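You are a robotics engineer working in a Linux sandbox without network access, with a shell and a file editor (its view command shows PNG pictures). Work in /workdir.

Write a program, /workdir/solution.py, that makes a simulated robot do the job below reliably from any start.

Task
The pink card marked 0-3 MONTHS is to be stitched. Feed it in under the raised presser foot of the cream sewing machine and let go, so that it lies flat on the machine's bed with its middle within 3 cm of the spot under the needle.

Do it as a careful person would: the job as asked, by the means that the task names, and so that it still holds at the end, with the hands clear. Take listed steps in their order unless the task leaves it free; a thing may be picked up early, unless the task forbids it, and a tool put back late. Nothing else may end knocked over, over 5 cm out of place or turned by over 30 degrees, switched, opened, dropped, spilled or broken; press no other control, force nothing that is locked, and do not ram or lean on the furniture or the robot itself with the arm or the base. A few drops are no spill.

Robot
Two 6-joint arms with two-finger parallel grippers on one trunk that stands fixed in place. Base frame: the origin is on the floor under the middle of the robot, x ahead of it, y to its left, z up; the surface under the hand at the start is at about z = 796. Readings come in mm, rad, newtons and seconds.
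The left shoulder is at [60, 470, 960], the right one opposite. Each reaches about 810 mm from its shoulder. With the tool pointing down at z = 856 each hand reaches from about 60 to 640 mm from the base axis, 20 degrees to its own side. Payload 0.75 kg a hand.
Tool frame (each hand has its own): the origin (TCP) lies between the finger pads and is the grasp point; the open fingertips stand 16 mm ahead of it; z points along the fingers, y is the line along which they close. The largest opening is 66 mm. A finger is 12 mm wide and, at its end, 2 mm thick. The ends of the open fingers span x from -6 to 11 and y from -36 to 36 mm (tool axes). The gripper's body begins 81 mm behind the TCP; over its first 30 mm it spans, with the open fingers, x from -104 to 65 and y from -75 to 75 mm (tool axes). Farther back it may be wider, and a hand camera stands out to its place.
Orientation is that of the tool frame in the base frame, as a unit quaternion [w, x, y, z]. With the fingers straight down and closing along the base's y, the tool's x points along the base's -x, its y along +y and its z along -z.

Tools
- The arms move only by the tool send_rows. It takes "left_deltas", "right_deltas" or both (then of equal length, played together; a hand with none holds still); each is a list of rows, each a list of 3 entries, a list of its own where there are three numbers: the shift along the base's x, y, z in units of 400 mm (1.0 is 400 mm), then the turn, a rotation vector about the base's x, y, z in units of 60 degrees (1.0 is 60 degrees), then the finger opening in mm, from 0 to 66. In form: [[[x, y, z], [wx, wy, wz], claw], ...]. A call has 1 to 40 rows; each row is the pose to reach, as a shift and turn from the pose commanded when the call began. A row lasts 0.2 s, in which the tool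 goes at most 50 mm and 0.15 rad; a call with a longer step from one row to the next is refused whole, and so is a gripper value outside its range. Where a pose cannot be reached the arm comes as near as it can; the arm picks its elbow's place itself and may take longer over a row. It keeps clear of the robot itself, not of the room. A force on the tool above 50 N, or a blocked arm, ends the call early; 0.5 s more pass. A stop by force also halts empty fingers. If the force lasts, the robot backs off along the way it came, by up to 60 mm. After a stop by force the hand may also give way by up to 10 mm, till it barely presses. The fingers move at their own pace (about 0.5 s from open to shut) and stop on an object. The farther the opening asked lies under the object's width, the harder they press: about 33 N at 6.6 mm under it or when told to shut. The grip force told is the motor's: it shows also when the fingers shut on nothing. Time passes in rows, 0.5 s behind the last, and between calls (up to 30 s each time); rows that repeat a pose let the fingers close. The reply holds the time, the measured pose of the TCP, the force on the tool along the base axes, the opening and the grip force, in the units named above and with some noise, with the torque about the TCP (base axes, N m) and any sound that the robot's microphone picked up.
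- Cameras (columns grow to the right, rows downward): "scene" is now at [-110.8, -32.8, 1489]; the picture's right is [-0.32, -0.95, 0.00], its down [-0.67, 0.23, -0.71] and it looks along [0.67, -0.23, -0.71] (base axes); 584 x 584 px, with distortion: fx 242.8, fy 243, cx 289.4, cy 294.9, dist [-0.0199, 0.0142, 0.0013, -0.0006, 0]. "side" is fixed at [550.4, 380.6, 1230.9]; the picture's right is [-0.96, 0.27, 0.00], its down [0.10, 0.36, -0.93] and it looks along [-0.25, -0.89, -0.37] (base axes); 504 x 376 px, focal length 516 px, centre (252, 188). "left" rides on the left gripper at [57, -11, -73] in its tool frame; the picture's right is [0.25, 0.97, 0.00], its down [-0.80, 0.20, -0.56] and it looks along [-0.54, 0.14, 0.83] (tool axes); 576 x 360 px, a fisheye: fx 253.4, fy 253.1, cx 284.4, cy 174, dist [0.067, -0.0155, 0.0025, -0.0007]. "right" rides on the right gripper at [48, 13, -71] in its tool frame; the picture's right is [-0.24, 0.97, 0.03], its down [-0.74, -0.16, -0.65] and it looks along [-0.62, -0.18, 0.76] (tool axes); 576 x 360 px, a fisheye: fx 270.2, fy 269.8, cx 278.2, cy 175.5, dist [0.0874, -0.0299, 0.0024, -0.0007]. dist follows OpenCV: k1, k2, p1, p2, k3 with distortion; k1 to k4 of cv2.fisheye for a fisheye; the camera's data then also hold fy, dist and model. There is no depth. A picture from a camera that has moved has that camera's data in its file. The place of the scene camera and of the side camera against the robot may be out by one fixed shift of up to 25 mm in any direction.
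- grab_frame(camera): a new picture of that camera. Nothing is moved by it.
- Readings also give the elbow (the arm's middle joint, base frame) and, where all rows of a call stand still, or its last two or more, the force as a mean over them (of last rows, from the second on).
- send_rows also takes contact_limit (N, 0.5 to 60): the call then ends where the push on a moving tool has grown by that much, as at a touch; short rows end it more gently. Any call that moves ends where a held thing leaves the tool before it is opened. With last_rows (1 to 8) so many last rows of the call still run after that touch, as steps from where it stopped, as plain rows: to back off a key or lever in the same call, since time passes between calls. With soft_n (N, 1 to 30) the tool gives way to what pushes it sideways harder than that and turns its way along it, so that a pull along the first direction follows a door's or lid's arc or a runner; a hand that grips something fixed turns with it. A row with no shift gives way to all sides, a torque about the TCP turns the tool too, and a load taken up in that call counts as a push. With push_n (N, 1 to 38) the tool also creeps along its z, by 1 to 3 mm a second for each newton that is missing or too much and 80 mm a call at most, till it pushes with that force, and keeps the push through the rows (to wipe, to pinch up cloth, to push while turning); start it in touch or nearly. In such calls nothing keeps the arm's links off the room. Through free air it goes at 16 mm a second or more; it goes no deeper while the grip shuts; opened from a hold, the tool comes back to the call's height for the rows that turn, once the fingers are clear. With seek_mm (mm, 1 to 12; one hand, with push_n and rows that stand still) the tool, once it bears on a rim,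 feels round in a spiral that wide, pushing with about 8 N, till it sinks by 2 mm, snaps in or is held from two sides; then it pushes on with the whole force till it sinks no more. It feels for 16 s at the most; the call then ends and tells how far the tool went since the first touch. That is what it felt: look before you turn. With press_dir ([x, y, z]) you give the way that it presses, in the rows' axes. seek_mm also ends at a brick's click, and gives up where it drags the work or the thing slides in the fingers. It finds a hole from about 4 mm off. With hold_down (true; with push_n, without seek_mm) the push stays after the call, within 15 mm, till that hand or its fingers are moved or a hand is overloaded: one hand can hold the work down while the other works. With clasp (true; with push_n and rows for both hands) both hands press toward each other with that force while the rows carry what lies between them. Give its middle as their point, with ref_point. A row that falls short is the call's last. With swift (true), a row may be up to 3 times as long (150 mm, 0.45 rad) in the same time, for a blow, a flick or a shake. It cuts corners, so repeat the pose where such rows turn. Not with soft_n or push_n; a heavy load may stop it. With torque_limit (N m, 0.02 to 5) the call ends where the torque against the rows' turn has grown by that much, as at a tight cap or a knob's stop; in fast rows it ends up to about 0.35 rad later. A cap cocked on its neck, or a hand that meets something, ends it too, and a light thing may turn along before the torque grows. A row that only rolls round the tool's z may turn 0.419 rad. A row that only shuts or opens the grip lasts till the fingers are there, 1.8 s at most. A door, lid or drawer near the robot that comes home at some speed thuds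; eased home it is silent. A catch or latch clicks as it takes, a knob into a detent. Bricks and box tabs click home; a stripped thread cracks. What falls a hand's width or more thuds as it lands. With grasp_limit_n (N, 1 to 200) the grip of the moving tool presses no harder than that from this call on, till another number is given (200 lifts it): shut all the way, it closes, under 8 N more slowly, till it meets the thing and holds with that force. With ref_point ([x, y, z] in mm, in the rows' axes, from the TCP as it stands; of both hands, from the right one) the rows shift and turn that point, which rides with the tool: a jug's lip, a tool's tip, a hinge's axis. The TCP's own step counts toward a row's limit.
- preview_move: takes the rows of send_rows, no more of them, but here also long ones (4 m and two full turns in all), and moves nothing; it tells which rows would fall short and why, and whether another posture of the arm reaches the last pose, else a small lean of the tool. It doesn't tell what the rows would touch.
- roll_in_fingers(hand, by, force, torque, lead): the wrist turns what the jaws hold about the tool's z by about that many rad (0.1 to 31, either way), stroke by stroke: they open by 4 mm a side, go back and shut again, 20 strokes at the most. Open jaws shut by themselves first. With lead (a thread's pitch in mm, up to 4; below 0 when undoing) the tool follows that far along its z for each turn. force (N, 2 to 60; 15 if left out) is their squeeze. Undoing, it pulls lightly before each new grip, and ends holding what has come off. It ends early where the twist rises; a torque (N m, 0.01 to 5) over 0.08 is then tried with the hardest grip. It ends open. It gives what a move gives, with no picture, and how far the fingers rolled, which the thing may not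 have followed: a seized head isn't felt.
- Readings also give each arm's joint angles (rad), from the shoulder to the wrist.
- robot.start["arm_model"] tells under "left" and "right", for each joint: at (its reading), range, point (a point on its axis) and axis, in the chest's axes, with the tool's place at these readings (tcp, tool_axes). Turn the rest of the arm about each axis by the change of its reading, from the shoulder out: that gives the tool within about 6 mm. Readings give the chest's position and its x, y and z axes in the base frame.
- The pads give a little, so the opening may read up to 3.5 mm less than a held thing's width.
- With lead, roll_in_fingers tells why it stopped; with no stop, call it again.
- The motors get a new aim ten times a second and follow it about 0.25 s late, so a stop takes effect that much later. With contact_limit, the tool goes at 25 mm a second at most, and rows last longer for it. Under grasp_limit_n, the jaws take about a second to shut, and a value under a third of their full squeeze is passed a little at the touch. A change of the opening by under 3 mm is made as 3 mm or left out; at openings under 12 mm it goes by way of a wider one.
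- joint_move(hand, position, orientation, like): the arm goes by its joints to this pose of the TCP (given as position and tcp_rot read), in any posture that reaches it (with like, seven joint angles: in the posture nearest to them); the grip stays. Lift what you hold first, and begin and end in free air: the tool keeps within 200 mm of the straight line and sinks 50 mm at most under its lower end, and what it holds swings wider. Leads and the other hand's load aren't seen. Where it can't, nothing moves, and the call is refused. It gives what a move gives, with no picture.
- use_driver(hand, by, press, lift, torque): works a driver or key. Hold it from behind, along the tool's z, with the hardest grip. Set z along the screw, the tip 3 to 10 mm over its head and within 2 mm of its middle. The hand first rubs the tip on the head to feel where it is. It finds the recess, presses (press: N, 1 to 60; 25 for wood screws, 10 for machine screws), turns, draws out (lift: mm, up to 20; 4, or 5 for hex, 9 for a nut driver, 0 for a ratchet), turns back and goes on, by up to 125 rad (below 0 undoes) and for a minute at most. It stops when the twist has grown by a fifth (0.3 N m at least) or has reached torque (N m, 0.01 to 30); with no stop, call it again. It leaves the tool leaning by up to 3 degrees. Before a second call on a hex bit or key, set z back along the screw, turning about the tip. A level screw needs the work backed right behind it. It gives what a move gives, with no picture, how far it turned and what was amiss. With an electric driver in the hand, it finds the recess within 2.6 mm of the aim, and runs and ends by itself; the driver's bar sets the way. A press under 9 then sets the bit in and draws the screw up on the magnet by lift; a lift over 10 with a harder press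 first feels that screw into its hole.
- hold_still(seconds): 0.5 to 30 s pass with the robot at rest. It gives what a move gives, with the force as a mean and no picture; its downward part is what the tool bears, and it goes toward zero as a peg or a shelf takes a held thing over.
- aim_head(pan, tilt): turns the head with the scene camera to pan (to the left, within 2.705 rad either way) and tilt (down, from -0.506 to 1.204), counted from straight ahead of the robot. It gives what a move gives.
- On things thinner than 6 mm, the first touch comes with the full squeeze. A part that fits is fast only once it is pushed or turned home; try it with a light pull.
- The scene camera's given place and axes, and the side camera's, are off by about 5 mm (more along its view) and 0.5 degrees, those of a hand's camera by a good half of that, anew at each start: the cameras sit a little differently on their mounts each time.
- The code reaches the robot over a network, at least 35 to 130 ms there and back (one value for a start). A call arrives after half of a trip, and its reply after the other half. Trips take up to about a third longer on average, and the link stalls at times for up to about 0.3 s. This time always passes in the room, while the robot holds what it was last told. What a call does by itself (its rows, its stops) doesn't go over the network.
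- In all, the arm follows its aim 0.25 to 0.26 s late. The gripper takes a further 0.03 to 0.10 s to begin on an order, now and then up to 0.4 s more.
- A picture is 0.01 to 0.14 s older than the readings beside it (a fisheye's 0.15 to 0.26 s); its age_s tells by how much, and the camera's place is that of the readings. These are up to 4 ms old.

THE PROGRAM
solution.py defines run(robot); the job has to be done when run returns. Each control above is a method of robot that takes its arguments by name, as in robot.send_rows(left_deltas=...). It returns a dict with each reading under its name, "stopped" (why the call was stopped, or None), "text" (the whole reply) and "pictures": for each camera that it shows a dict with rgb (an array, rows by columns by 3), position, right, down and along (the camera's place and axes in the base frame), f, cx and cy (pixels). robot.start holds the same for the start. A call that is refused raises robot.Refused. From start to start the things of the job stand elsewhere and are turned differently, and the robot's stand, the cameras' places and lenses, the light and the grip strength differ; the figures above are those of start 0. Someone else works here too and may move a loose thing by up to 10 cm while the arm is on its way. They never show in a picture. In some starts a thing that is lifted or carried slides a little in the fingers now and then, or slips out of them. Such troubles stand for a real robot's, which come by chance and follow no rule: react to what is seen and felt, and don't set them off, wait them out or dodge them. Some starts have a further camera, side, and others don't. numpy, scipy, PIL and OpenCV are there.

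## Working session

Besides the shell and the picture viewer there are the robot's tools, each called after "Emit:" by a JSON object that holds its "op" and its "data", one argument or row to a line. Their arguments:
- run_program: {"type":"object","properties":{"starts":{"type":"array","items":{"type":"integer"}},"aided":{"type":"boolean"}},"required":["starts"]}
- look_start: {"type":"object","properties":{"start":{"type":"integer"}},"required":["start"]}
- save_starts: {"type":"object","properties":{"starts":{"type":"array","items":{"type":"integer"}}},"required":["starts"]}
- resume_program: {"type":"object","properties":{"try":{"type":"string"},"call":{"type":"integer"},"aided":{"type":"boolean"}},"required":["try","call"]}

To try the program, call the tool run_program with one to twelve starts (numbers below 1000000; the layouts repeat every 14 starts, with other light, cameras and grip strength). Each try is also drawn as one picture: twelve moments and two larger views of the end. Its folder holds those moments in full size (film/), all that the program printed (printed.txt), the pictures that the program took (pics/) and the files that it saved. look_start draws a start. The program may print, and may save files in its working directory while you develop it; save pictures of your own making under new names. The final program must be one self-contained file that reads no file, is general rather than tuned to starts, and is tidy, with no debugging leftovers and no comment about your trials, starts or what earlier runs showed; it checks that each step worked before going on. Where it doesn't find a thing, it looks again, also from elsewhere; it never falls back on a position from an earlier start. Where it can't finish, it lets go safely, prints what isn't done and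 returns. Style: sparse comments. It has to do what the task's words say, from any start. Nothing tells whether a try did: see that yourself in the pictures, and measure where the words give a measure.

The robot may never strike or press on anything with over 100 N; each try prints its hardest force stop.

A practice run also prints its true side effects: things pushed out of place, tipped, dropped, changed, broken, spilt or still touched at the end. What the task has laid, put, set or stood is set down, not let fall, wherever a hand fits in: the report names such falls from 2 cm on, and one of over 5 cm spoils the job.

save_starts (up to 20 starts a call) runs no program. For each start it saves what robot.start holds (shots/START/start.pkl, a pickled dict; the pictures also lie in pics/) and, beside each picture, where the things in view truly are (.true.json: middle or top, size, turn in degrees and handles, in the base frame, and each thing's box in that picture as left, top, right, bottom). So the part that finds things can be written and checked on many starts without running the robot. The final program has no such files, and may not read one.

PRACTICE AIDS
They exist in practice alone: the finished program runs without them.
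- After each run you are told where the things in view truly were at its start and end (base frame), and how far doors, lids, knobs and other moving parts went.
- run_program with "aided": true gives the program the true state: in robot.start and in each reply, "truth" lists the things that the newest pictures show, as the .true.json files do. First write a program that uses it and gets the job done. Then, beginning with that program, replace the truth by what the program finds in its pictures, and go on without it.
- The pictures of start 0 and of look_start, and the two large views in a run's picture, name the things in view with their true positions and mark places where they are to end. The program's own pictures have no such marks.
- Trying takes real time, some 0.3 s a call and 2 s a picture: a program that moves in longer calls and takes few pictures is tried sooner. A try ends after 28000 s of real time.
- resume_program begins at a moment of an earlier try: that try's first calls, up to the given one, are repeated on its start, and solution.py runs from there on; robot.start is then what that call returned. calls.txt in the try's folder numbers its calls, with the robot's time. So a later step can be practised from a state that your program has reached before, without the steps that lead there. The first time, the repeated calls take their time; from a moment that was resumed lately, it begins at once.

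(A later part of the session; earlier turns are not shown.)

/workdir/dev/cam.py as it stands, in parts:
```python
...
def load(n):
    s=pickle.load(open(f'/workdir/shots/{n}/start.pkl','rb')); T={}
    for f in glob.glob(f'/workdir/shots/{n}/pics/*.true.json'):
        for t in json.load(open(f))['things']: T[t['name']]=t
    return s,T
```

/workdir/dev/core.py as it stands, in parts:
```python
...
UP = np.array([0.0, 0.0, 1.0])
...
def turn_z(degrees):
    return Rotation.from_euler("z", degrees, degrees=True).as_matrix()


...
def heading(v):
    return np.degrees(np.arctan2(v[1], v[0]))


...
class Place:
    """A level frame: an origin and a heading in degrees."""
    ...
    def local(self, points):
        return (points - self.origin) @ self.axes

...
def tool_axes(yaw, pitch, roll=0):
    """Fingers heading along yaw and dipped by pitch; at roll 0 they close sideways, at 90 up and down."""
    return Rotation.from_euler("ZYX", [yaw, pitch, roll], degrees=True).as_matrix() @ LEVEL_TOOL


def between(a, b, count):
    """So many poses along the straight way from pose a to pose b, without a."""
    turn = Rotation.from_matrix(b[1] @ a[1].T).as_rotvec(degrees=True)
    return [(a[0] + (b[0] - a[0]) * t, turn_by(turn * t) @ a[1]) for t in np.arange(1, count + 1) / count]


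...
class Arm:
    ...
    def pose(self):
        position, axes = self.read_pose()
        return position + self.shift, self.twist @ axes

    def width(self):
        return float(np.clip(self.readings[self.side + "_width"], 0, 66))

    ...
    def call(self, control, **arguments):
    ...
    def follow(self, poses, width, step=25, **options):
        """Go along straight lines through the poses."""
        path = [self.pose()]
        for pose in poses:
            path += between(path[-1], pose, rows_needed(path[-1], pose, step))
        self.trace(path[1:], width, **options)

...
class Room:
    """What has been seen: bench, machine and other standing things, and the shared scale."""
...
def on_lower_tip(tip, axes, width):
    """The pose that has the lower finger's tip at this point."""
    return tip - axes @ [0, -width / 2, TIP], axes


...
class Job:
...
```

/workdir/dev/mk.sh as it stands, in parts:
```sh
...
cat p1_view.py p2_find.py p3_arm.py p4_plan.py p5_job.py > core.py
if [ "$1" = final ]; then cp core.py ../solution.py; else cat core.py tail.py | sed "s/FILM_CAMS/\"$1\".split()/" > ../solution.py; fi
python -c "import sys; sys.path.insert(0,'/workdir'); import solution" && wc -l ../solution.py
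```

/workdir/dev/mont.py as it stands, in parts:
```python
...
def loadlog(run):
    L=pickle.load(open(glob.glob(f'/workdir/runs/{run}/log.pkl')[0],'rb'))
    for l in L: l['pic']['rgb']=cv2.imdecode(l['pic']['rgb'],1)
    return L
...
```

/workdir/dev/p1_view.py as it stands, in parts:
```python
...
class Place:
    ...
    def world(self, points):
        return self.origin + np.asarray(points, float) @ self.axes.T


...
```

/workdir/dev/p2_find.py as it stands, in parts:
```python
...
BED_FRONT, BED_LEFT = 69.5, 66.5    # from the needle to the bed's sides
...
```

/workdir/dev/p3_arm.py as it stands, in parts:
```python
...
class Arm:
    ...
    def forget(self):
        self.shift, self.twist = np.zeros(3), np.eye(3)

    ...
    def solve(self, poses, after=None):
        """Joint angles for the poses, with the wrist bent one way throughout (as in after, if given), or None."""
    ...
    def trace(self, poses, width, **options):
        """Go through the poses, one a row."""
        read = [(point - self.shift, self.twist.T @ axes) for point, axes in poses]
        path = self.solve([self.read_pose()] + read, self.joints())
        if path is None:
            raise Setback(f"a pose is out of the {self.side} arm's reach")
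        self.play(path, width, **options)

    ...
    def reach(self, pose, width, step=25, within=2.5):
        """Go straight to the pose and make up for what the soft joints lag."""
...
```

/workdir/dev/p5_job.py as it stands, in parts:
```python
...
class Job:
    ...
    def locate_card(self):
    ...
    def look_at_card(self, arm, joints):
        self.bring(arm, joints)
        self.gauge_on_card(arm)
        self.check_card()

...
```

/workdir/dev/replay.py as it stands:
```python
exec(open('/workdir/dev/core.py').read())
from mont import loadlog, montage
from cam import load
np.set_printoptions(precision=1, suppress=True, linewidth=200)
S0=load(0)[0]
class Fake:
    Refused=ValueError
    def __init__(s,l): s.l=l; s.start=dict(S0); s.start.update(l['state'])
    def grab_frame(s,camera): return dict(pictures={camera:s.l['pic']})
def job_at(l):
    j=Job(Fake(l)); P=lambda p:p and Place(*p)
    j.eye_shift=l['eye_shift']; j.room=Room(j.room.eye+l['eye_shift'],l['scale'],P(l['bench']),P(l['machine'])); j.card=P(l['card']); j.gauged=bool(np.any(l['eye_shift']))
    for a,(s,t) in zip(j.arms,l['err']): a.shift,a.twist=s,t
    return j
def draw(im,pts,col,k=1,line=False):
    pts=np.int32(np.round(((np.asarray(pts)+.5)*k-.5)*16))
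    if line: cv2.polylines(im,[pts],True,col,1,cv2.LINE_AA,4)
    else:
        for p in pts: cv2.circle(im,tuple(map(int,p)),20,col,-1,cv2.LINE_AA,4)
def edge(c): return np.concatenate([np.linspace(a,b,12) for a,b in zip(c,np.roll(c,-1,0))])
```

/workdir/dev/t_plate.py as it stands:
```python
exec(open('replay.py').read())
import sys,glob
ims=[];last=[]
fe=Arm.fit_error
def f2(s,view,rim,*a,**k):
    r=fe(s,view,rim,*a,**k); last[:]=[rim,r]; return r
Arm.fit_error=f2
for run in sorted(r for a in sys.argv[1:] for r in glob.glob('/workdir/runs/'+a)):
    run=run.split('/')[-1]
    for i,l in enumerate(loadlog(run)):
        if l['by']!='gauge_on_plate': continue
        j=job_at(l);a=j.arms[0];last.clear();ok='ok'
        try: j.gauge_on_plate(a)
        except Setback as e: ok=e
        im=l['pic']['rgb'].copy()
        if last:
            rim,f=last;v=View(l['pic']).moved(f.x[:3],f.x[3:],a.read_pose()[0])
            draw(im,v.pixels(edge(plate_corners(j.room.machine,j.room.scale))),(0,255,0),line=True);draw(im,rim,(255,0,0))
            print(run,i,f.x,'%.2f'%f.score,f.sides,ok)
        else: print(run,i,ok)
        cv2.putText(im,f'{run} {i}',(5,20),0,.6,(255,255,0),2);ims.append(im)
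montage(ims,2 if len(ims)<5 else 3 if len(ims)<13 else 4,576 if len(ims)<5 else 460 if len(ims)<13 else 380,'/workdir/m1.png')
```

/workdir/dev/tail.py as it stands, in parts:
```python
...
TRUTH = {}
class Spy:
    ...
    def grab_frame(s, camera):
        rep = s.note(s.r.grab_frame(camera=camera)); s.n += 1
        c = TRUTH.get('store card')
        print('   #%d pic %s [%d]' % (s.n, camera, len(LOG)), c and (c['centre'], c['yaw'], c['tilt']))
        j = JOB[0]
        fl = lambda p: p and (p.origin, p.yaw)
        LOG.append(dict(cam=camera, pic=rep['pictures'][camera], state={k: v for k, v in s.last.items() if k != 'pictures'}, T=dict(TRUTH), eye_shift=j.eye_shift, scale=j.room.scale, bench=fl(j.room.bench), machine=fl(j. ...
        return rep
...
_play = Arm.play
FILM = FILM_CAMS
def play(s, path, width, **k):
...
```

```bash
cd /workdir/dev; cat > feeds.py <<'EOF'
import sys,re,glob,numpy as np
np.set_printoptions(precision=0, suppress=True, linewidth=200)
num=lambda s:np.array(re.findall(r'-?\d+\.?\d*',s),float)
for f in sorted(f for a in sys.argv[1:] for f in glob.glob(f'/workdir/runs/{a}/trace.txt')):
    txt=open(f).read(); parts=txt.split('> take')
    for prev,t in zip(parts,parts[1:]):
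        L=t.split('> slide')[0].split('\n'); name=f.split('/')[3]
        try:
            pl=[l for l in prev.split('\n') if 'plan_take' in l][-1]
            held=num(pl.split('held=')[1])[[0,1,3]]; pitch=num(pl.split('scoop=')[1])[4]
            gp=num(next(l for l in L if 'gauge_on_plate' in l).split('O(')[1]); gm=num(next(l for l in L if 'gauge_at_machine' in l).split('(')[1])
            fh=[num(l.split('P(')[1])[[0,1,3]] if 'P(' in l else None for l in L if 'find_held' in l]
            ho=[l.split()[1]+l.split()[2][0] for l in L if ' holds ' in l]
            rf=next(l for l in L if 'refeed' in l); card=num(rf.split('card=')[1])[:4]; ti=num(rf.split('tilted=')[1])[3:5]
            k=L.index(rf); see=num(next(l for l in L[k:] if 'see_card' in l).split('P(')[1])
            d=see[:2]-card[:2]; a=np.radians(ti[0])
            print(name,'p%d'%pitch,held,*fh,*ho,'plate %.2f dz %.0f'%(gp[6],gm[2]-gp[2]),'feed',ti,'off',np.array([d@[np.cos(a),np.sin(a)],d@[-np.sin(a),np.cos(a)],(see[3]-card[3]+90)%180-90]))
        except Exception as e: print(name,'-',[l for l in L if 'Setb' in l],[l for l in L if ' holds ' in l])
EOF
```

```text
(no output)
```

Emit:
{"op": "run_program", "data": {
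  "starts": [0,1,3,4],
  "aided": true
}}

```text
start 0: the program ran to its end; ended at 125 s after 60 calls; force stops 0; side effects: none; picture: runs/016_start0/film.png
truly, at the start (base frame, mm): store card middle [335.0, -176.0, 797.0], turned 177.0 degrees; sewing machine bed top [499.0, -446.0, 861.0], turned -93.0 degrees; sewing machine foot lever middle [488.0, -380.0, 982.0], turned to 0.1 degrees (shut 0.0, open 50.0); sewing machine needle bar middle [498.0, -427.0, 926.0], slid to 1.0 (shut 0.0, open 25.0); sewing machine presser foot middle [512.0, -428.0, 903.0], slid to 0.0 (shut 0.0, open 21.0); sewing machine middle [504.0, -539.0, 942.0], turned -93.0 degrees; denim patch middle [423.0, 160.0, 797.0], its own corners [[486.0, 212.0, 797.0], [376.0, 219.0, 801.0], [363.0, 110.0, 797.0], [473.0, 103.0, 797.0]], 100% lying open; sewing machine stitch dial middle [423.0, -658.0, 945.0], turned to 0.0 degrees (shut 0.0, open 120.0); fabric shaver power switch middle [571.0, -175.0, 875.0], slid to -0.0 (shut 0.0, open 13.0); bobbin middle [577.0, -31.0, 801.0], turned 147.0 degrees; belt punch lever middle [647.0, 59.0, 1013.0], turned to -0.0 degrees (shut 0.0, open 32.0); bobbin middle [575.0, -105.0, 801.0], turned 131.0 degrees; fabric shaver middle [594.0, -186.0, 859.0], turned -117.0 degrees; sewing machine power switch middle [411.0, -684.0, 822.0], slid to -0.0 (shut 0.0, open 13.0); belt punch ram middle [675.0, 58.0, 934.0], slid to -0.0 (shut 0.0, open 35.0); bobbin middle [665.0, -122.0, 801.0], turned -166.0 degrees
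truly, at the end (base frame, mm): store card middle [485.0, -410.0, 863.0], turned 61.0 degrees; sewing machine bed top [499.0, -446.0, 861.0], turned -93.0 degrees; sewing machine stitch dial middle [423.0, -658.0, 945.0], turned to 0.0 degrees (shut 0.0, open 120.0); hook rail first hook middle [458.0, 795.0, 1021.0], turned to 0.0 degrees (shut 0.0, open 42.0); sewing machine sew button middle [461.0, -491.0, 1003.0], slid to -0.0 (shut 0.0, open 3.0); sewing machine hand wheel middle [495.0, -728.0, 996.0], turned to -0.0 degrees (shut 0.0, open 360.0); hook rail second hook middle [518.0, 761.0, 1007.0], turned to 42.0 degrees (shut 0.0, open 42.0); sewing machine middle [504.0, -539.0, 942.0], turned -93.0 degrees; sewing machine foot lever middle [488.0, -380.0, 982.0], turned to 0.1 degrees (shut 0.0, open 50.0); hook rail third hook middle [581.0, 789.0, 1021.0], turned to 0.0 degrees (shut 0.0, open 42.0); sewing machine power switch middle [411.0, -684.0, 822.0], slid to -0.0 (shut 0.0, open 13.0)
truly, parts that move: sewing machine foot lever turns from 0 (shut) to 50 (open) degrees: 0.1 at the start, 0.1 to 0.1 on the way, 0.1 at the end; sewing machine needle bar slides from 0 (shut) to 25 (open) mm: 1 at the start, 1 to 1.2 on the way, 1.2 at the end; sewing machine presser foot slides from 0 (shut) to 21 (open) mm: 0 at the start, 0 to 0 on the way, 0 at the end; sewing machine stitch dial turns from 0 (shut) to 120 (open) degrees: 0 at the start, 0 to 0 on the way, 0 at the end; fabric shaver power switch slides from 0 (shut) to 13 (open) mm: -0 at the start, -0 to -0 on the way, -0 at the end; belt punch lever turns from 0 (shut) to 32 (open) degrees: -0 at the start, -0 to -0 on the way, -0 at the end; sewing machine power switch slides from 0 (shut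) to 13 (open) mm: -0 at the start, -0 to -0 on the way, -0 at the end; belt punch ram slides from 0 (shut) to 35 (open) mm: -0 at the start, -0 to -0 on the way, -0 at the end
slide take_and_feed Done: the card lies on the bed, its middle 19 mm from the needle.

start 1: the program ran to its end; ended at 132 s after 70 calls; force stops 0; side effects: none; picture: runs/016_start1/film.png
truly, at the start (base frame, mm): store card middle [760.0, -286.0, 840.0], turned 175.0 degrees; sewing machine bed top [803.0, -512.0, 907.0], turned -95.0 degrees; sewing machine sew button middle [761.0, -556.0, 1054.0], slid to -0.0 (shut 0.0, open 3.0)
truly, at the end (base frame, mm): store card middle [795.0, -477.0, 908.0], turned 145.0 degrees; sewing machine bed top [803.0, -512.0, 907.0], turned -95.0 degrees
truly, parts that move: sewing machine sew button slides from 0 (shut) to 3 (open) mm: -0 at the start, -0 to -0 on the way, -0 at the end; sewing machine foot lever turns from 0 (shut) to 50 (open) degrees: 0.1 at the start, 0.1 to 0.1 on the way, 0.1 at the end; sewing machine needle bar slides from 0 (shut) to 26 (open) mm: 1 at the start, 1 to 1.3 on the way, 1.3 at the end; sewing machine presser foot slides from 0 (shut) to 22 (open) mm: 0 at the start, 0 to 0 on the way, 0 at the end; fabric shaver power switch slides from 0 (shut) to 14 (open) mm: -0 at the start, -0 to -0 on the way, -0 at the end; sewing machine stitch dial turns from 0 (shut) to 120 (open) degrees: 0 at the start, 0 to 0 on the way, 0 at the end; belt punch ram slides from 0 (shut) to 37 (open) mm: -0 at the start, -0 to -0 on the way, -0 at the end; belt punch lever turns from 0 (shut) to 32 (open) degrees: -0 at the start, -0 to -0 on the way, -0 at the end
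slide take_and_feed slide Done: the card lies on the bed, its middle 14 mm from the needle.

start 3: the program ran to its end; ended at 313 s after 189 calls; force stops 0; side effects: none; picture: runs/016_start3/film.png
truly, at the start (base frame, mm): store card middle [375.0, -211.0, 909.0], turned 178.0 degrees; sewing machine bed top [555.0, -430.0, 981.0], turned -92.0 degrees; blue bib middle [467.0, 459.0, 908.0], its own corners [[542.0, 534.0, 908.0], [408.0, 541.0, 908.0], [395.0, 387.0, 908.0], [529.0, 380.0, 909.0]], 100% lying open; sewing machine sew button middle [513.0, -481.0, 1140.0], slid to -0.0 (shut 0.0, open 3.0); sewing machine foot lever middle [541.0, -356.0, 1117.0], turned to 0.1 degrees (shut 0.0, open 50.0); sewing machine needle bar middle [554.0, -409.0, 1053.0], slid to 1.0 (shut 0.0, open 28.0); yarn winder crank middle [643.0, 492.0, 970.0], turned to -0.0 degrees (shut 0.0, open 360.0); sewing machine presser foot middle [569.0, -410.0, 1027.0], slid to 0.0 (shut 0.0, open 24.0); denim patch middle [460.0, 250.0, 909.0], its own corners [[529.0, 310.0, 908.0], [406.0, 315.0, 913.0], [392.0, 193.0, 908.0], [516.0, 186.0, 908.0]], 100% lying open; sewing machine middle [562.0, -535.0, 1071.0], turned -92.0 degrees; sewing machine stitch dial middle [472.0, -671.0, 1075.0], turned to 0.0 degrees (shut 0.0, open 120.0); yarn winder cone middle [744.0, 516.0, 1003.0], turned to -0.0 degrees (shut 0.0, open 360.0); sewing machine power switch middle [459.0, -699.0, 937.0], slid to -0.0 (shut 0.0, open 15.0); fabric shaver power switch middle [639.0, -210.0, 996.0], slid to -0.0 (shut 0.0, open 15.0); bag strap middle [738.0, 323.0, 909.0], turned 178.0 degrees
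truly, at the end (base frame, mm): store card middle [505.0, -431.0, 982.0], turned -128.0 degrees; sewing machine bed top [555.0, -430.0, 981.0], turned -92.0 degrees; sewing machine stitch dial middle [472.0, -671.0, 1075.0], turned to 0.0 degrees (shut 0.0, open 120.0); sewing machine sew button middle [513.0, -481.0, 1140.0], slid to -0.0 (shut 0.0, open 3.0); sewing machine power switch middle [459.0, -699.0, 937.0], slid to -0.0 (shut 0.0, open 15.0); sewing machine middle [562.0, -535.0, 1071.0], turned -92.0 degrees; sewing machine foot lever middle [541.0, -356.0, 1117.0], turned to 0.1 degrees (shut 0.0, open 50.0); sewing machine needle bar middle [554.0, -409.0, 1053.0], slid to 1.5 (shut 0.0, open 28.0); blue bib middle [467.0, 459.0, 908.0], its own corners [[542.0, 534.0, 908.0], [408.0, 541.0, 908.0], [395.0, 387.0, 908.0], [529.0, 380.0, 909.0]], 100% lying open
truly, parts that move: sewing machine sew button slides from 0 (shut) to 3 (open) mm: -0 at the start, -0 to -0 on the way, -0 at the end; sewing machine foot lever turns from 0 (shut) to 50 (open) degrees: 0.1 at the start, 0.1 to 0.1 on the way, 0.1 at the end; sewing machine needle bar slides from 0 (shut) to 28 (open) mm: 1 at the start, 1 to 1.6 on the way, 1.5 at the end; yarn winder crank turns from 0 (shut) to 360 (open) degrees: -0 at the start, -0 to -0 on the way, -0 at the end; sewing machine presser foot slides from 0 (shut) to 24 (open) mm: 0 at the start, 0 to 0 on the way, 0 at the end; sewing machine stitch dial turns from 0 (shut) to 120 (open) degrees: 0 at the start, 0 to 0 on the way, 0 at the end; yarn winder cone turns from 0 (shut) to 360 (open) degrees: -0 at the start, -0 to -0 on the way, -0 at the end; sewing machine power switch slides from 0 (shut) to 15 (open) mm: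 -0 at the start, -0 to -0 on the way, -0 at the end
slide take_and_feed slide slide slide slide slide slide slide slide slide slide Not done: the card does not lie under the needle.

start 4: the program ran to its end; ended at 203 s after 148 calls; force stops 0; side effects: card tipped; picture: runs/016_start4/film.png
truly, at the start (base frame, mm): store card middle [458.0, 41.0, 804.0], turned -175.0 degrees; sewing machine bed top [584.0, -266.0, 868.0], turned -85.0 degrees; sewing machine foot lever middle [564.0, -202.0, 988.0], turned to 0.1 degrees (shut 0.0, open 50.0); sewing machine sew button middle [553.0, -315.0, 1009.0], slid to -0.0 (shut 0.0, open 3.0); sewing machine needle bar middle [581.0, -248.0, 932.0], slid to 1.0 (shut 0.0, open 25.0); denim patch middle [427.0, 322.0, 804.0], its own corners [[482.0, 382.0, 804.0], [372.0, 374.0, 807.0], [374.0, 265.0, 804.0], [484.0, 273.0, 804.0]], 100% lying open; sewing machine presser foot middle [594.0, -246.0, 909.0], slid to 0.0 (shut 0.0, open 21.0); bobbin middle [602.0, 120.0, 808.0], turned -156.0 degrees; bobbin middle [611.0, 75.0, 808.0], turned -151.0 degrees; fabric shaver power switch middle [633.0, -24.0, 881.0], slid to -0.0 (shut 0.0, open 13.0); belt punch lever middle [662.0, 253.0, 1019.0], turned to -0.0 degrees (shut 0.0, open 32.0); fabric shaver middle [652.0, -7.0, 865.0], turned -49.0 degrees; sewing machine middle [602.0, -357.0, 948.0], turned -85.0 degrees; belt punch ram middle [689.0, 256.0, 940.0], slid to -0.0 (shut 0.0, open 35.0); sewing machine stitch dial middle [537.0, -486.0, 951.0], turned to 0.0 degrees (shut 0.0, open 120.0); bobbin middle [711.0, 60.0, 808.0], turned 141.0 degrees
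truly, at the end (base frame, mm): store card middle [489.0, -280.0, 846.0], turned 175.0 degrees; sewing machine bed top [585.0, -266.0, 868.0], turned -85.0 degrees; sewing machine stitch dial middle [537.0, -486.0, 951.0], turned to 0.0 degrees (shut 0.0, open 120.0)
truly, parts that move: sewing machine foot lever turns from 0 (shut) to 50 (open) degrees: 0.1 at the start, 0.1 to 0.1 on the way, 0.1 at the end; sewing machine sew button slides from 0 (shut) to 3 (open) mm: -0 at the start, -0 to -0 on the way, -0 at the end; sewing machine needle bar slides from 0 (shut) to 25 (open) mm: 1 at the start, 1 to 1.3 on the way, 1.3 at the end; sewing machine presser foot slides from 0 (shut) to 21 (open) mm: 0 at the start, 0 to 0 on the way, 0 at the end; fabric shaver power switch slides from 0 (shut) to 13 (open) mm: -0 at the start, -0 to -0 on the way, -0 at the end; belt punch lever turns from 0 (shut) to 32 (open) degrees: -0 at the start, -0 to -0 on the way, -0 at the end; belt punch ram slides from 0 (shut) to 35 (open) mm: -0 at the start, -0 to -0 on the way, -0 at the end; sewing machine stitch dial turns from 0 (shut) to 120 (open) degrees: 0 at the start, 0 to 0 on the way, 0 at the end
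slide take_and_feed Setback: the card is not seen lying flat on the bench or the bed. Setback: the card is not seen lying flat on the bench or the bed. Setback: the card is not seen lying flat on the bench or the bed. Setback: the card is not seen lying flat on the bench or the bed. Setback: the card is not seen lying flat on the bench or the bed. Setback: the card is not seen lying flat on the bench or the bed. Setback: the card is not seen lying flat on the bench or the bed. Not done: the card does not lie under the needle.
```

```bash
cd /workdir/dev; python feeds.py '016*'; for n in 3 4; do sed -n '/refeed/,$p' ../runs/016_start$n/trace.txt | head -13 | cut -c1-190; done; python slides.py '016*'
```

```text
016_start0 p26 [ 25. -36. -71.] [ 32. -40. -74.] [ 34. -39. -68.] 1.4F 1.4F plate 0.67 dz 4 feed [-53.  28.] off [-16.  -0.   3.]
016_start1 p10 [ 34.  -1. -21.] [ 36.   2. -22.] [ 26.  -2. -21.] 2.0T 2.0T plate 0.58 dz 4 feed [-14.  23.] off [-14.   4.  -3.]
016_start3 - [] ['  holds 2.1 True', '  holds 2.1 True']
016_start4 - ['Setback: the card is not seen lying flat on the bench or the bed.', 'Setback: the card is not seen lying flat on the bench or the bed.', 'Setback: the card is not seen lying flat on the bench or the bed.', 'Setback: the card is not seen lying flat on the bench or the bed.', 'Setback: the card is not seen lying flat on the bench or the bed.', 'Setback: the card is not seen lying flat on the bench or the bed.', 'Setback: the card is not seen lying flat on the bench or the bed.'] ['  holds 2.0 True', '  holds 2.0 True']
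  refeed (inf None)
   #49 t98.4 r reach n2 [ 0.6  0.7 -8.7] miss [ 0.3  0.6 -0.4] at [ 348.4 -341.1 1001.8] w 2.1 F [0. 4. 6.] 
   #50 t101.9 r reach n14 [115.1 -45.6  -9.6] miss [-1.2 -1.5  0.3] at [ 462.3 -388.2  992.5] w 2.1 F [-12.  -4.   2.] 
   #51 t103.5 r trace n5 [2.2 1.1 9.4] miss [ 1.7  1.  -0.6] at [ 466.2 -386.1 1001.3] w 22.1 F [ -3.  -1. -12.] 
   #52 t105.7 r trace n8 [-1.4 -1.1 -4.8] miss [-0.6  0.2  0.7] at [ 464.2 -387.   997.2] w 22.1 F [-3.  1. -9.] 
   #53 t107.7 r follow n7 [-60.9  23.8  -0.7] miss [-0.2  0.5  0.9] at [ 403.1 -362.7  997.4] w 22.1 F [12.  7. -3.] 
   #54 t108.9 r back_out n3 [-0. -0. 40.] miss [-0.8  0.2 -0.9] at [ 402.3 -362.5 1036.5] w 22.1 F [ -1.  -0. -10.] 
> step ()
   #56 t119.2 r travel n5 [-171.7 -266.3  190.3] miss [-1.5 -0.8  1.2] at [ 229.1 -629.6 1228. ] w 66.0 F [  2.   1. -10.] 
   #57 pic scene [16] ([492.0, -442.0, 982.0], -123.0, 0)
  see_card 0.6s (O([-2.5  1.8  1.8 -0. ] sc1.00 [1. 1. 1. 1.]) P([ 494.6 -436.2  982.9] 56.3))
  find_posts 0.0s (P([441.4 429.  907.9] -2.2) P([ 689.7 -196.7  907.9] -2.2))
> slide ([61.4 41.  -0. ])
  refeed (3.721 {card=P([ 587.8 -237.6  861.8] -39.5) yaw=0 tip=[ 555.2 -218.   861.8] tilted=([ 540.9 -219.4  884.2] R[ 5.4 23.  90. ]) joints=[ 0.8  0.3  2.3  0.8 -1.   1.2]})
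   #49 t104.8 r reach n2 [ 2.2 -2.5 -8.9] miss [-0.8 -1.2  0.7] at [ 425.1 -232.1  892.8] w 2.0 F [-1.  1.  6.] 
   #50 t108.0 r reach n13 [111.4  11.6 -10.7] miss [ 0.4 -1.4 -0.3] at [ 536.9 -221.9  881.8] w 2.0 F [-10.  -6.   6.] 
   #51 t109.6 r trace n5 [ 0.9  1.5 10. ] miss [ 0.8 -0.2 -0.9] at [ 538.6 -220.6  890.9] w 22.5 F [-3. -3. -9.] 
   #52 t111.8 r trace n8 [-0.8  0.2 -4.8] miss [-0.5  0.8  1. ] at [ 537.3 -219.6  887.1] w 22.5 F [-3. -1. -9.] 
   #53 t113.8 r follow n7 [-65.2  -6.9  -1. ] miss [ 1.  -0.8  0.7] at [ 473.1 -227.3  886.8] w 22.5 F [10.  7. -9.] 
   #54 t115.0 r back_out n3 [-0.  0. 40.] miss [-0.9  0.7  0.1] at [ 472.2 -226.6  926.9] w 22.5 F [ 1. -2. -9.] 
> step ()
   #55 t116.8 r travel n5 [-22.7 -46.6  -5.5] miss [ 0.4 -0.4  0.6] at [ 449.9 -273.6  922. ] w 65.9 F [10.  8. -5.] 
   #56 joint_move [0.37, -0.07, 0.0, 2.33, 0.88, 0.17, 0.51]
   #57 t122.5 r travel n20 [-200.1 -333.8  307.5] miss [-4.1  1.8  2.1] at [ 226.3 -627.1 1228.8] w 65.9 F [  2.  -0. -10.] 
   #58 pic scene [16] ([489.0, -280.0, 846.0], 175.0, 43)
  see_card 0.3s None
016_start0 r [56. 66. -0.] want [-15. 201.] finger None card [ -8. 200.  -1.] h 2.0 tilt 0.0 Fz 23.0 n 3
016_start1 r [18. 50. -0.] want [-152.   13.] finger None card [-146.    9.   -3.] h 4.1 tilt 0.0 Fz 13.0 n 3
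016_start1 r [-4. 45. 90.] want [19. -9.] finger None card [17. -3.  1.] h -1.9 tilt 0.0 Fz 10.0 n 3
016_start3 r [62. 80.  0.] want [-46.   2.] finger None card [-44.   4.   0.] h -0.4 tilt 0.0 Fz 22.0 n 3
016_start3 r [-1. 45. 90.] want [25. 16.] finger None card [ 1.  1. -1.] h 4.6 tilt 1.0 Fz 16.0 n 3
016_start3 r [-1. 45. 90.] want [24. 16.] finger None card [ 1. -1.  0.] h 3.8 tilt 1.0 Fz 17.0 n 3
016_start3 r [-1. 45. 90.] want [24. 16.] finger None card [2. 2. 0.] h 3.2 tilt 1.0 Fz 17.0 n 4
016_start3 r [14. 45. 90.] want [14. 10.] finger None card [ 0.  0. -1.] h -0.3 tilt 0.0 Fz 11.0 n 3
016_start3 r [-1. 45. 90.] want [23. 16.] finger None card [ 0.  1. -1.] h 2.4 tilt 1.0 Fz 16.0 n 3
016_start3 r [-1. 45. 90.] want [23. 15.] finger None card [0. 1. 0.] h 3.9 tilt 1.0 Fz 15.0 n 3
016_start3 r [-1. 45. 90.] want [23. 15.] finger None card [ 0.  1. -1.] h 2.3 tilt 2.0 Fz 15.0 n 4
016_start3 r [-1. 45. 90.] want [23. 15.] finger None card [3. 1. 1.] h -0.3 tilt 2.0 Fz 15.0 n 3
016_start3 r [14. 45. 90.] want [21. 14.] finger None card [ 3.  3. -2.] h -0.4 tilt 1.0 Fz 15.0 n 3
016_start3 r [-1. 45. 90.] want [20. 13.] finger None card [1. 1. 0.] h 1.6 tilt 0.0 Fz 17.0 n 4
016_start4 l [-51.  58.   0.] want [-105.   -9.] finger None card [-97. -11.   5.] h 4.8 tilt 0.0 Fz 18.0 n 3
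```

```bash
cd /workdir/dev; sed -n 46,54p ../runs/016_start3/calls.txt | cut -c1-100; cat > res.py <<'EOF'
# usage: res.py RUN logindex body.py
import sys,numpy as np
from mont import loadlog
from cam import load
l=loadlog(sys.argv[1])[int(sys.argv[2])]
S0=load(0)[0]
A=lambda v:np.asarray(v).tolist()
P=lambda p:'Place(%r,%r)'%(A(p[0]),float(p[1]))
src=open('core.py').read()+open('tail.py').read().replace('FILM_CAMS','[]')
src+=f'''
def _run(robot):
    robot.start.setdefault('arm_model', {{h: dict(point=[0, p]) for h, p in {[(h,A(S0['arm_model'][h]['point'][1])) for h in ('left','right')]!r}}})
    robot.start['pictures'] = dict(scene=dict(position={A(np.add(loadlog(sys.argv[1])[0]['pic']['position'],l['eye_shift']))!r}))
    job = Job(robot); job.eye_shift = np.array({A(l['eye_shift'])!r}); job.surveyed = True
    job.room = room = Room(job.room.eye, {float(l['scale'])}, {P(l['bench'])}, {P(l['machine'])}); job.card = {P(l['card'])}
    arm = job.arms[0]; arm.shift, arm.twist = np.array({A(l['err'][0][0])!r}), np.array({A(l['err'][0][1])!r}); M = room.machine
    def T(tag):
        robot.grab_frame('scene'); c = TRUTH['store card']; p, a = arm.pose()
        print(tag, M.local(np.array(c['centre'])).round(), c['yaw'], c['tilt'], 'tip', M.local(p + a @ [0, -arm.width() / 2, 16]).round(), ';')
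'''+''.join('    '+x for x in open(sys.argv[3]))
open('../solution.py','w').write(src)
EOF
cat > b1.py <<'EOF'
arm.backward = np.array([0,0,1,0,0,0],bool)
T('fed'); p0, a0 = arm.pose(); tip = p0 + a0 @ [0, -1, 16]; yaw = heading(a0[:, 2]); ahead = turn_z(yaw)[:, 0]
poses = between(arm.pose(), on_lower_tip(tip, a0, 22), 3); arm.trace(poses + poses[-1:], [9, 16, 22, 22])
steep = tool_axes(yaw, 23, 90); t = on_lower_tip(tip - 9 * UP, steep, 22)
arm.trace(between(arm.pose(), t, 8), 22); T('tilted')
arm.follow([(t[0] - 4 * ahead, steep)], 22); T('slack')
d = -ahead * 90 / 400
arm.call(robot.send_rows, right_deltas=[[d.tolist(), [0, 0, 0], 22]] * 2, swift=True); T('swift')
EOF
python res.py 016_start3 15 b1.py; grep -n "arm.shift, arm.twist = np" ../solution.py | cut -c1-150
```

```text
46 97.0 s send_rows
47 97.1 s grab_frame
48 97.2 s grab_frame
49 98.4 s send_rows
50 101.9 s send_rows
51 103.5 s send_rows
52 105.7 s send_rows
53 107.7 s send_rows
54 108.9 s send_rows
1368:    arm = job.arms[0]; arm.shift, arm.twist = np.array([35.33215158941686, 5.716422353132099, 7.502671063430085]), np.array([[0.9901778839483504,
```

Emit:
{"op": "resume_program", "data": {
  "try": "016_start3",
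  "call": 50,
  "aided": true
}}

```text
start 3: the program ran to its end; ended at 108 s after 8 calls; force stops 0; side effects: card is still touched; picture: runs/017_start3/film.png
truly, at the start (base frame, mm): store card middle [375.0, -211.0, 909.0], turned 178.0 degrees; sewing machine bed top [555.0, -430.0, 981.0], turned -92.0 degrees; blue bib middle [467.0, 459.0, 908.0], its own corners [[542.0, 534.0, 908.0], [408.0, 541.0, 908.0], [395.0, 387.0, 908.0], [529.0, 380.0, 909.0]], 100% lying open; sewing machine sew button middle [513.0, -481.0, 1140.0], slid to -0.0 (shut 0.0, open 3.0); sewing machine foot lever middle [541.0, -356.0, 1117.0], turned to 0.1 degrees (shut 0.0, open 50.0); sewing machine needle bar middle [554.0, -409.0, 1053.0], slid to 1.0 (shut 0.0, open 28.0); yarn winder crank middle [643.0, 492.0, 970.0], turned to -0.0 degrees (shut 0.0, open 360.0); sewing machine presser foot middle [569.0, -410.0, 1027.0], slid to 0.0 (shut 0.0, open 24.0); denim patch middle [460.0, 250.0, 909.0], its own corners [[529.0, 310.0, 908.0], [406.0, 315.0, 913.0], [392.0, 193.0, 908.0], [516.0, 186.0, 908.0]], 100% lying open; sewing machine middle [562.0, -535.0, 1071.0], turned -92.0 degrees; sewing machine stitch dial middle [472.0, -671.0, 1075.0], turned to 0.0 degrees (shut 0.0, open 120.0); yarn winder cone middle [744.0, 516.0, 1003.0], turned to -0.0 degrees (shut 0.0, open 360.0); sewing machine power switch middle [459.0, -699.0, 937.0], slid to -0.0 (shut 0.0, open 15.0); fabric shaver power switch middle [639.0, -210.0, 996.0], slid to -0.0 (shut 0.0, open 15.0); bag strap middle [738.0, 323.0, 909.0], turned 178.0 degrees
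truly, at the end (base frame, mm): store card middle [459.0, -368.0, 988.0], turned 175.0 degrees; sewing machine bed top [555.0, -430.0, 981.0], turned -92.0 degrees; sewing machine needle bar middle [554.0, -409.0, 1053.0], slid to 1.2 (shut 0.0, open 28.0); sewing machine foot lever middle [541.0, -356.0, 1117.0], turned to 0.1 degrees (shut 0.0, open 50.0); sewing machine presser foot middle [569.0, -410.0, 1027.0], slid to 0.0 (shut 0.0, open 24.0); sewing machine sew button middle [513.0, -481.0, 1140.0], slid to -0.0 (shut 0.0, open 3.0); sewing machine middle [562.0, -535.0, 1071.0], turned -92.0 degrees; fabric shaver power switch middle [639.0, -210.0, 996.0], slid to -0.0 (shut 0.0, open 15.0); fabric shaver middle [663.0, -196.0, 978.0], turned -61.0 degrees; sewing machine stitch dial middle [472.0, -671.0, 1075.0], turned to 0.0 degrees (shut 0.0, open 120.0); sewing machine power switch middle [459.0, -699.0, 937.0], slid to -0.0 (shut 0.0, open 15.0); blue bib middle [467.0, 459.0, 908.0], its own corners [[542.0, 534.0, 908.0], [408.0, 541.0, 908.0], [395.0, 387.0, 908.0], [529.0, 380.0, 909.0]], 100% lying open
truly, parts that move: sewing machine sew button slides from 0 (shut) to 3 (open) mm: -0 at the start, -0 to -0 on the way, -0 at the end; sewing machine foot lever turns from 0 (shut) to 50 (open) degrees: 0.1 at the start, 0.1 to 0.1 on the way, 0.1 at the end; sewing machine needle bar slides from 0 (shut) to 28 (open) mm: 1 at the start, 1 to 1.2 on the way, 1.2 at the end; yarn winder crank turns from 0 (shut) to 360 (open) degrees: -0 at the start, -0 to -0 on the way, -0 at the end; sewing machine presser foot slides from 0 (shut) to 24 (open) mm: 0 at the start, 0 to 0 on the way, 0 at the end; sewing machine stitch dial turns from 0 (shut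) to 120 (open) degrees: 0 at the start, 0 to 0 on the way, 0 at the end; yarn winder cone turns from 0 (shut) to 360 (open) degrees: -0 at the start, -0 to -0 on the way, -0 at the end; sewing machine power switch slides from 0 (shut) to 15 (open) mm: -0 at the start, -0 to -0 on the way, -0 at the end
fed [-34.  11.  13.] 177.0 9 tip [-44.  14.  16.] ; tilted [-33.   8.   7.] 179.0 7 tip [-44.  13.   7.] ; slack [-36.  10.   7.] 179.0 7 tip [-47.  14.   7.] ; swift [-98.  33.   6.] 175.0 5 tip [-129.   47.   11.] ;
```

```bash
cd /workdir/dev; cat > b1.py <<'EOF'
arm.forget(); job.locate_card()
first = True
for pitch, roll, wind, force in [(45, 90, 2, 0), (45, 90, 5, 0), (45, 90, 10, 0), (36, 90, 4, 0), (36, 70, 4, 0), (36, 110, 4, 0), (45, 90, 3, 1)]:
    ax = tool_axes(M.yaw, pitch, roll); v = M.local(job.card.origin)[1]
    spot = M.world([-BED_FRONT * room.scale + 15, v, 2.4])
    if first:
        job.look_at_card(arm, arm.solve([(spot + ax @ [22, -15, -115], ax)])[0]); first = False
    p = spot - ax @ [0, 33, 16]
    arm.reach((p + 22 * UP, ax), 66); arm.reach((p + 10 * UP, ax), 66, step=5)
    c0 = np.array(TRUTH['store card']['centre']); z0 = arm.pose()[0][2]; sent = 0; lag = []
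    for i in range(18):
        arm.call(robot.send_rows, right_deltas=[[[0, 0, -2 / 400], [0, 0, 0], 66]]); sent += 2; lag.append(round(arm.pose()[0][2] - z0 + sent))
        if lag[-1] >= wind + 1 and arm.pose()[0][2] < p[2] + 6: break
    p1 = arm.pose()[0]
    arm.follow([(p1 + M.axes @ [16, 0, 0], arm.pose()[1])], 66, step=4, **(dict(push_n=force, press_dir=[0, 0, -1]) if force else {}))
    robot.grab_frame('right'); c1 = np.array(TRUTH['store card']['centre']); p2 = arm.pose()[0]
    arm.follow([(p2 + 30 * UP, ax)], 66); robot.grab_frame('right'); c2 = np.array(TRUTH['store card']['centre'])
    print('E', pitch, roll, wind, lag[-3:], 'h %.1f' % (p1[2] - p[2]), 'finger', (p2 - p1).round(), 'card', c1 - c0, c2 - c1, ';')
EOF
python res.py 016_start3 16 b1.py; python t_plate.py '016*'
```

```text
016_start0 7 [ 1.5  8.  -2.3 -0.   0.3  0.8] 0.60 [0.5 0.8 0.8 0.3] ok
016_start1 7 [ 12.8 -14.5 -11.8   4.    2.2  -2.6] 0.55 [0.5 0.8 0.8 0.1] ok
016_start3 7 [ 35.7 -14.8 -13.    0.1  -0.   -1.4] 0.53 [0.5 0.6 0.2 0.8] ok
016_start4 7 [ 3.1  1.  -4.6  3.7  0.  -1.4] 0.55 [0.6 0.8 0.8 0. ] ok
```

Emit:
{"op": "resume_program", "data": {
  "try": "016_start3",
  "call": 56,
  "aided": true
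}}

```text
start 3: the program ran to its end; ended at 206 s after 93 calls; force stops 0; side effects: none; picture: runs/018_start3/film.png
truly, at the start (base frame, mm): store card middle [375.0, -211.0, 909.0], turned 178.0 degrees; sewing machine bed top [555.0, -430.0, 981.0], turned -92.0 degrees; blue bib middle [467.0, 459.0, 908.0], its own corners [[542.0, 534.0, 908.0], [408.0, 541.0, 908.0], [395.0, 387.0, 908.0], [529.0, 380.0, 909.0]], 100% lying open; sewing machine sew button middle [513.0, -481.0, 1140.0], slid to -0.0 (shut 0.0, open 3.0); sewing machine foot lever middle [541.0, -356.0, 1117.0], turned to 0.1 degrees (shut 0.0, open 50.0); sewing machine needle bar middle [554.0, -409.0, 1053.0], slid to 1.0 (shut 0.0, open 28.0); yarn winder crank middle [643.0, 492.0, 970.0], turned to -0.0 degrees (shut 0.0, open 360.0); sewing machine presser foot middle [569.0, -410.0, 1027.0], slid to 0.0 (shut 0.0, open 24.0); denim patch middle [460.0, 250.0, 909.0], its own corners [[529.0, 310.0, 908.0], [406.0, 315.0, 913.0], [392.0, 193.0, 908.0], [516.0, 186.0, 908.0]], 100% lying open; sewing machine middle [562.0, -535.0, 1071.0], turned -92.0 degrees; sewing machine stitch dial middle [472.0, -671.0, 1075.0], turned to 0.0 degrees (shut 0.0, open 120.0); yarn winder cone middle [744.0, 516.0, 1003.0], turned to -0.0 degrees (shut 0.0, open 360.0); sewing machine power switch middle [459.0, -699.0, 937.0], slid to -0.0 (shut 0.0, open 15.0); fabric shaver power switch middle [639.0, -210.0, 996.0], slid to -0.0 (shut 0.0, open 15.0); bag strap middle [738.0, 323.0, 909.0], turned 178.0 degrees
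truly, at the end (base frame, mm): store card middle [549.0, -443.0, 982.0], turned -114.0 degrees; sewing machine bed top [555.0, -430.0, 981.0], turned -92.0 degrees; sewing machine needle bar middle [554.0, -409.0, 1053.0], slid to 1.5 (shut 0.0, open 28.0); sewing machine presser foot middle [569.0, -410.0, 1027.0], slid to 0.0 (shut 0.0, open 24.0); sewing machine sew button middle [513.0, -481.0, 1140.0], slid to -0.0 (shut 0.0, open 3.0); sewing machine middle [562.0, -535.0, 1071.0], turned -92.0 degrees; sewing machine foot lever middle [541.0, -356.0, 1117.0], turned to 0.1 degrees (shut 0.0, open 50.0); sewing machine stitch dial middle [472.0, -671.0, 1075.0], turned to 0.0 degrees (shut 0.0, open 120.0); sewing machine power switch middle [459.0, -699.0, 937.0], slid to -0.0 (shut 0.0, open 15.0); fabric shaver power switch middle [639.0, -210.0, 996.0], slid to -0.0 (shut 0.0, open 15.0); fabric shaver middle [663.0, -196.0, 978.0], turned -61.0 degrees; sewing machine cord middle [727.0, -646.0, 924.0]; thermostat dial middle [257.0, 968.0, 1358.0], turned to 120.0 degrees (shut 0.0, open 240.0); sewing machine plug middle [798.0, -694.0, 929.0], turned 179.0 degrees; hook rail first hook middle [489.0, 965.0, 1161.0], turned to 0.0 degrees (shut 0.0, open 42.0); blue bib middle [467.0, 459.0, 908.0], its own corners [[542.0, 534.0, 908.0], [408.0, 541.0, 908.0], [395.0, 387.0, 908.0], [529.0, 380.0, 909.0]], 100% lying open
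truly, parts that move: sewing machine sew button slides from 0 (shut) to 3 (open) mm: -0 at the start, -0 to -0 on the way, -0 at the end; sewing machine foot lever turns from 0 (shut) to 50 (open) degrees: 0.1 at the start, 0.1 to 0.1 on the way, 0.1 at the end; sewing machine needle bar slides from 0 (shut) to 28 (open) mm: 1 at the start, 1 to 1.6 on the way, 1.5 at the end; yarn winder crank turns from 0 (shut) to 360 (open) degrees: -0 at the start, -0 to -0 on the way, -0 at the end; sewing machine presser foot slides from 0 (shut) to 24 (open) mm: 0 at the start, 0 to 0 on the way, 0 at the end; sewing machine stitch dial turns from 0 (shut) to 120 (open) degrees: 0 at the start, 0 to 0 on the way, 0 at the end; yarn winder cone turns from 0 (shut) to 360 (open) degrees: -0 at the start, -0 to -0 on the way, -0 at the end; sewing machine power switch slides from 0 (shut) to 15 (open) mm: -0 at the start, -0 to -0 on the way, -0 at the end
E 45 90 2 [0, 2, 3] h 2.8 finger [15.  2.  0.] card [17.  3.  0.] [0. 0. 0.] ; E 45 90 5 [2, 4, 6] h 2.7 finger [16.  0.  0.] card [17.  0.  0.] [-1.  0.  0.] ; E 45 90 10 [9, 10, 12] h 2.2 finger [15.  0.  0.] card [2. 0. 0.] [-1.  0.  0.] ; E 36 90 4 [3, 4, 6] h 1.8 finger [15. -1. -1.] card [0. 0. 0.] [0. 0. 0.] ; E 36 70 4 [2, 3, 5] h 3.7 finger [15.  0.  0.] card [14.  1.  8.] [ 1.  0. -8.] ; E 36 110 4 [3, 5, 6] h 4.8 finger [14. -2. -2.] card [0. 0. 0.] [0. 0. 0.] ; E 45 90 3 [0, 2, 4] h 0.5 finger [16.  1.  0.] card [ 8. -5.  0.] [0. 0. 0.] ;
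```

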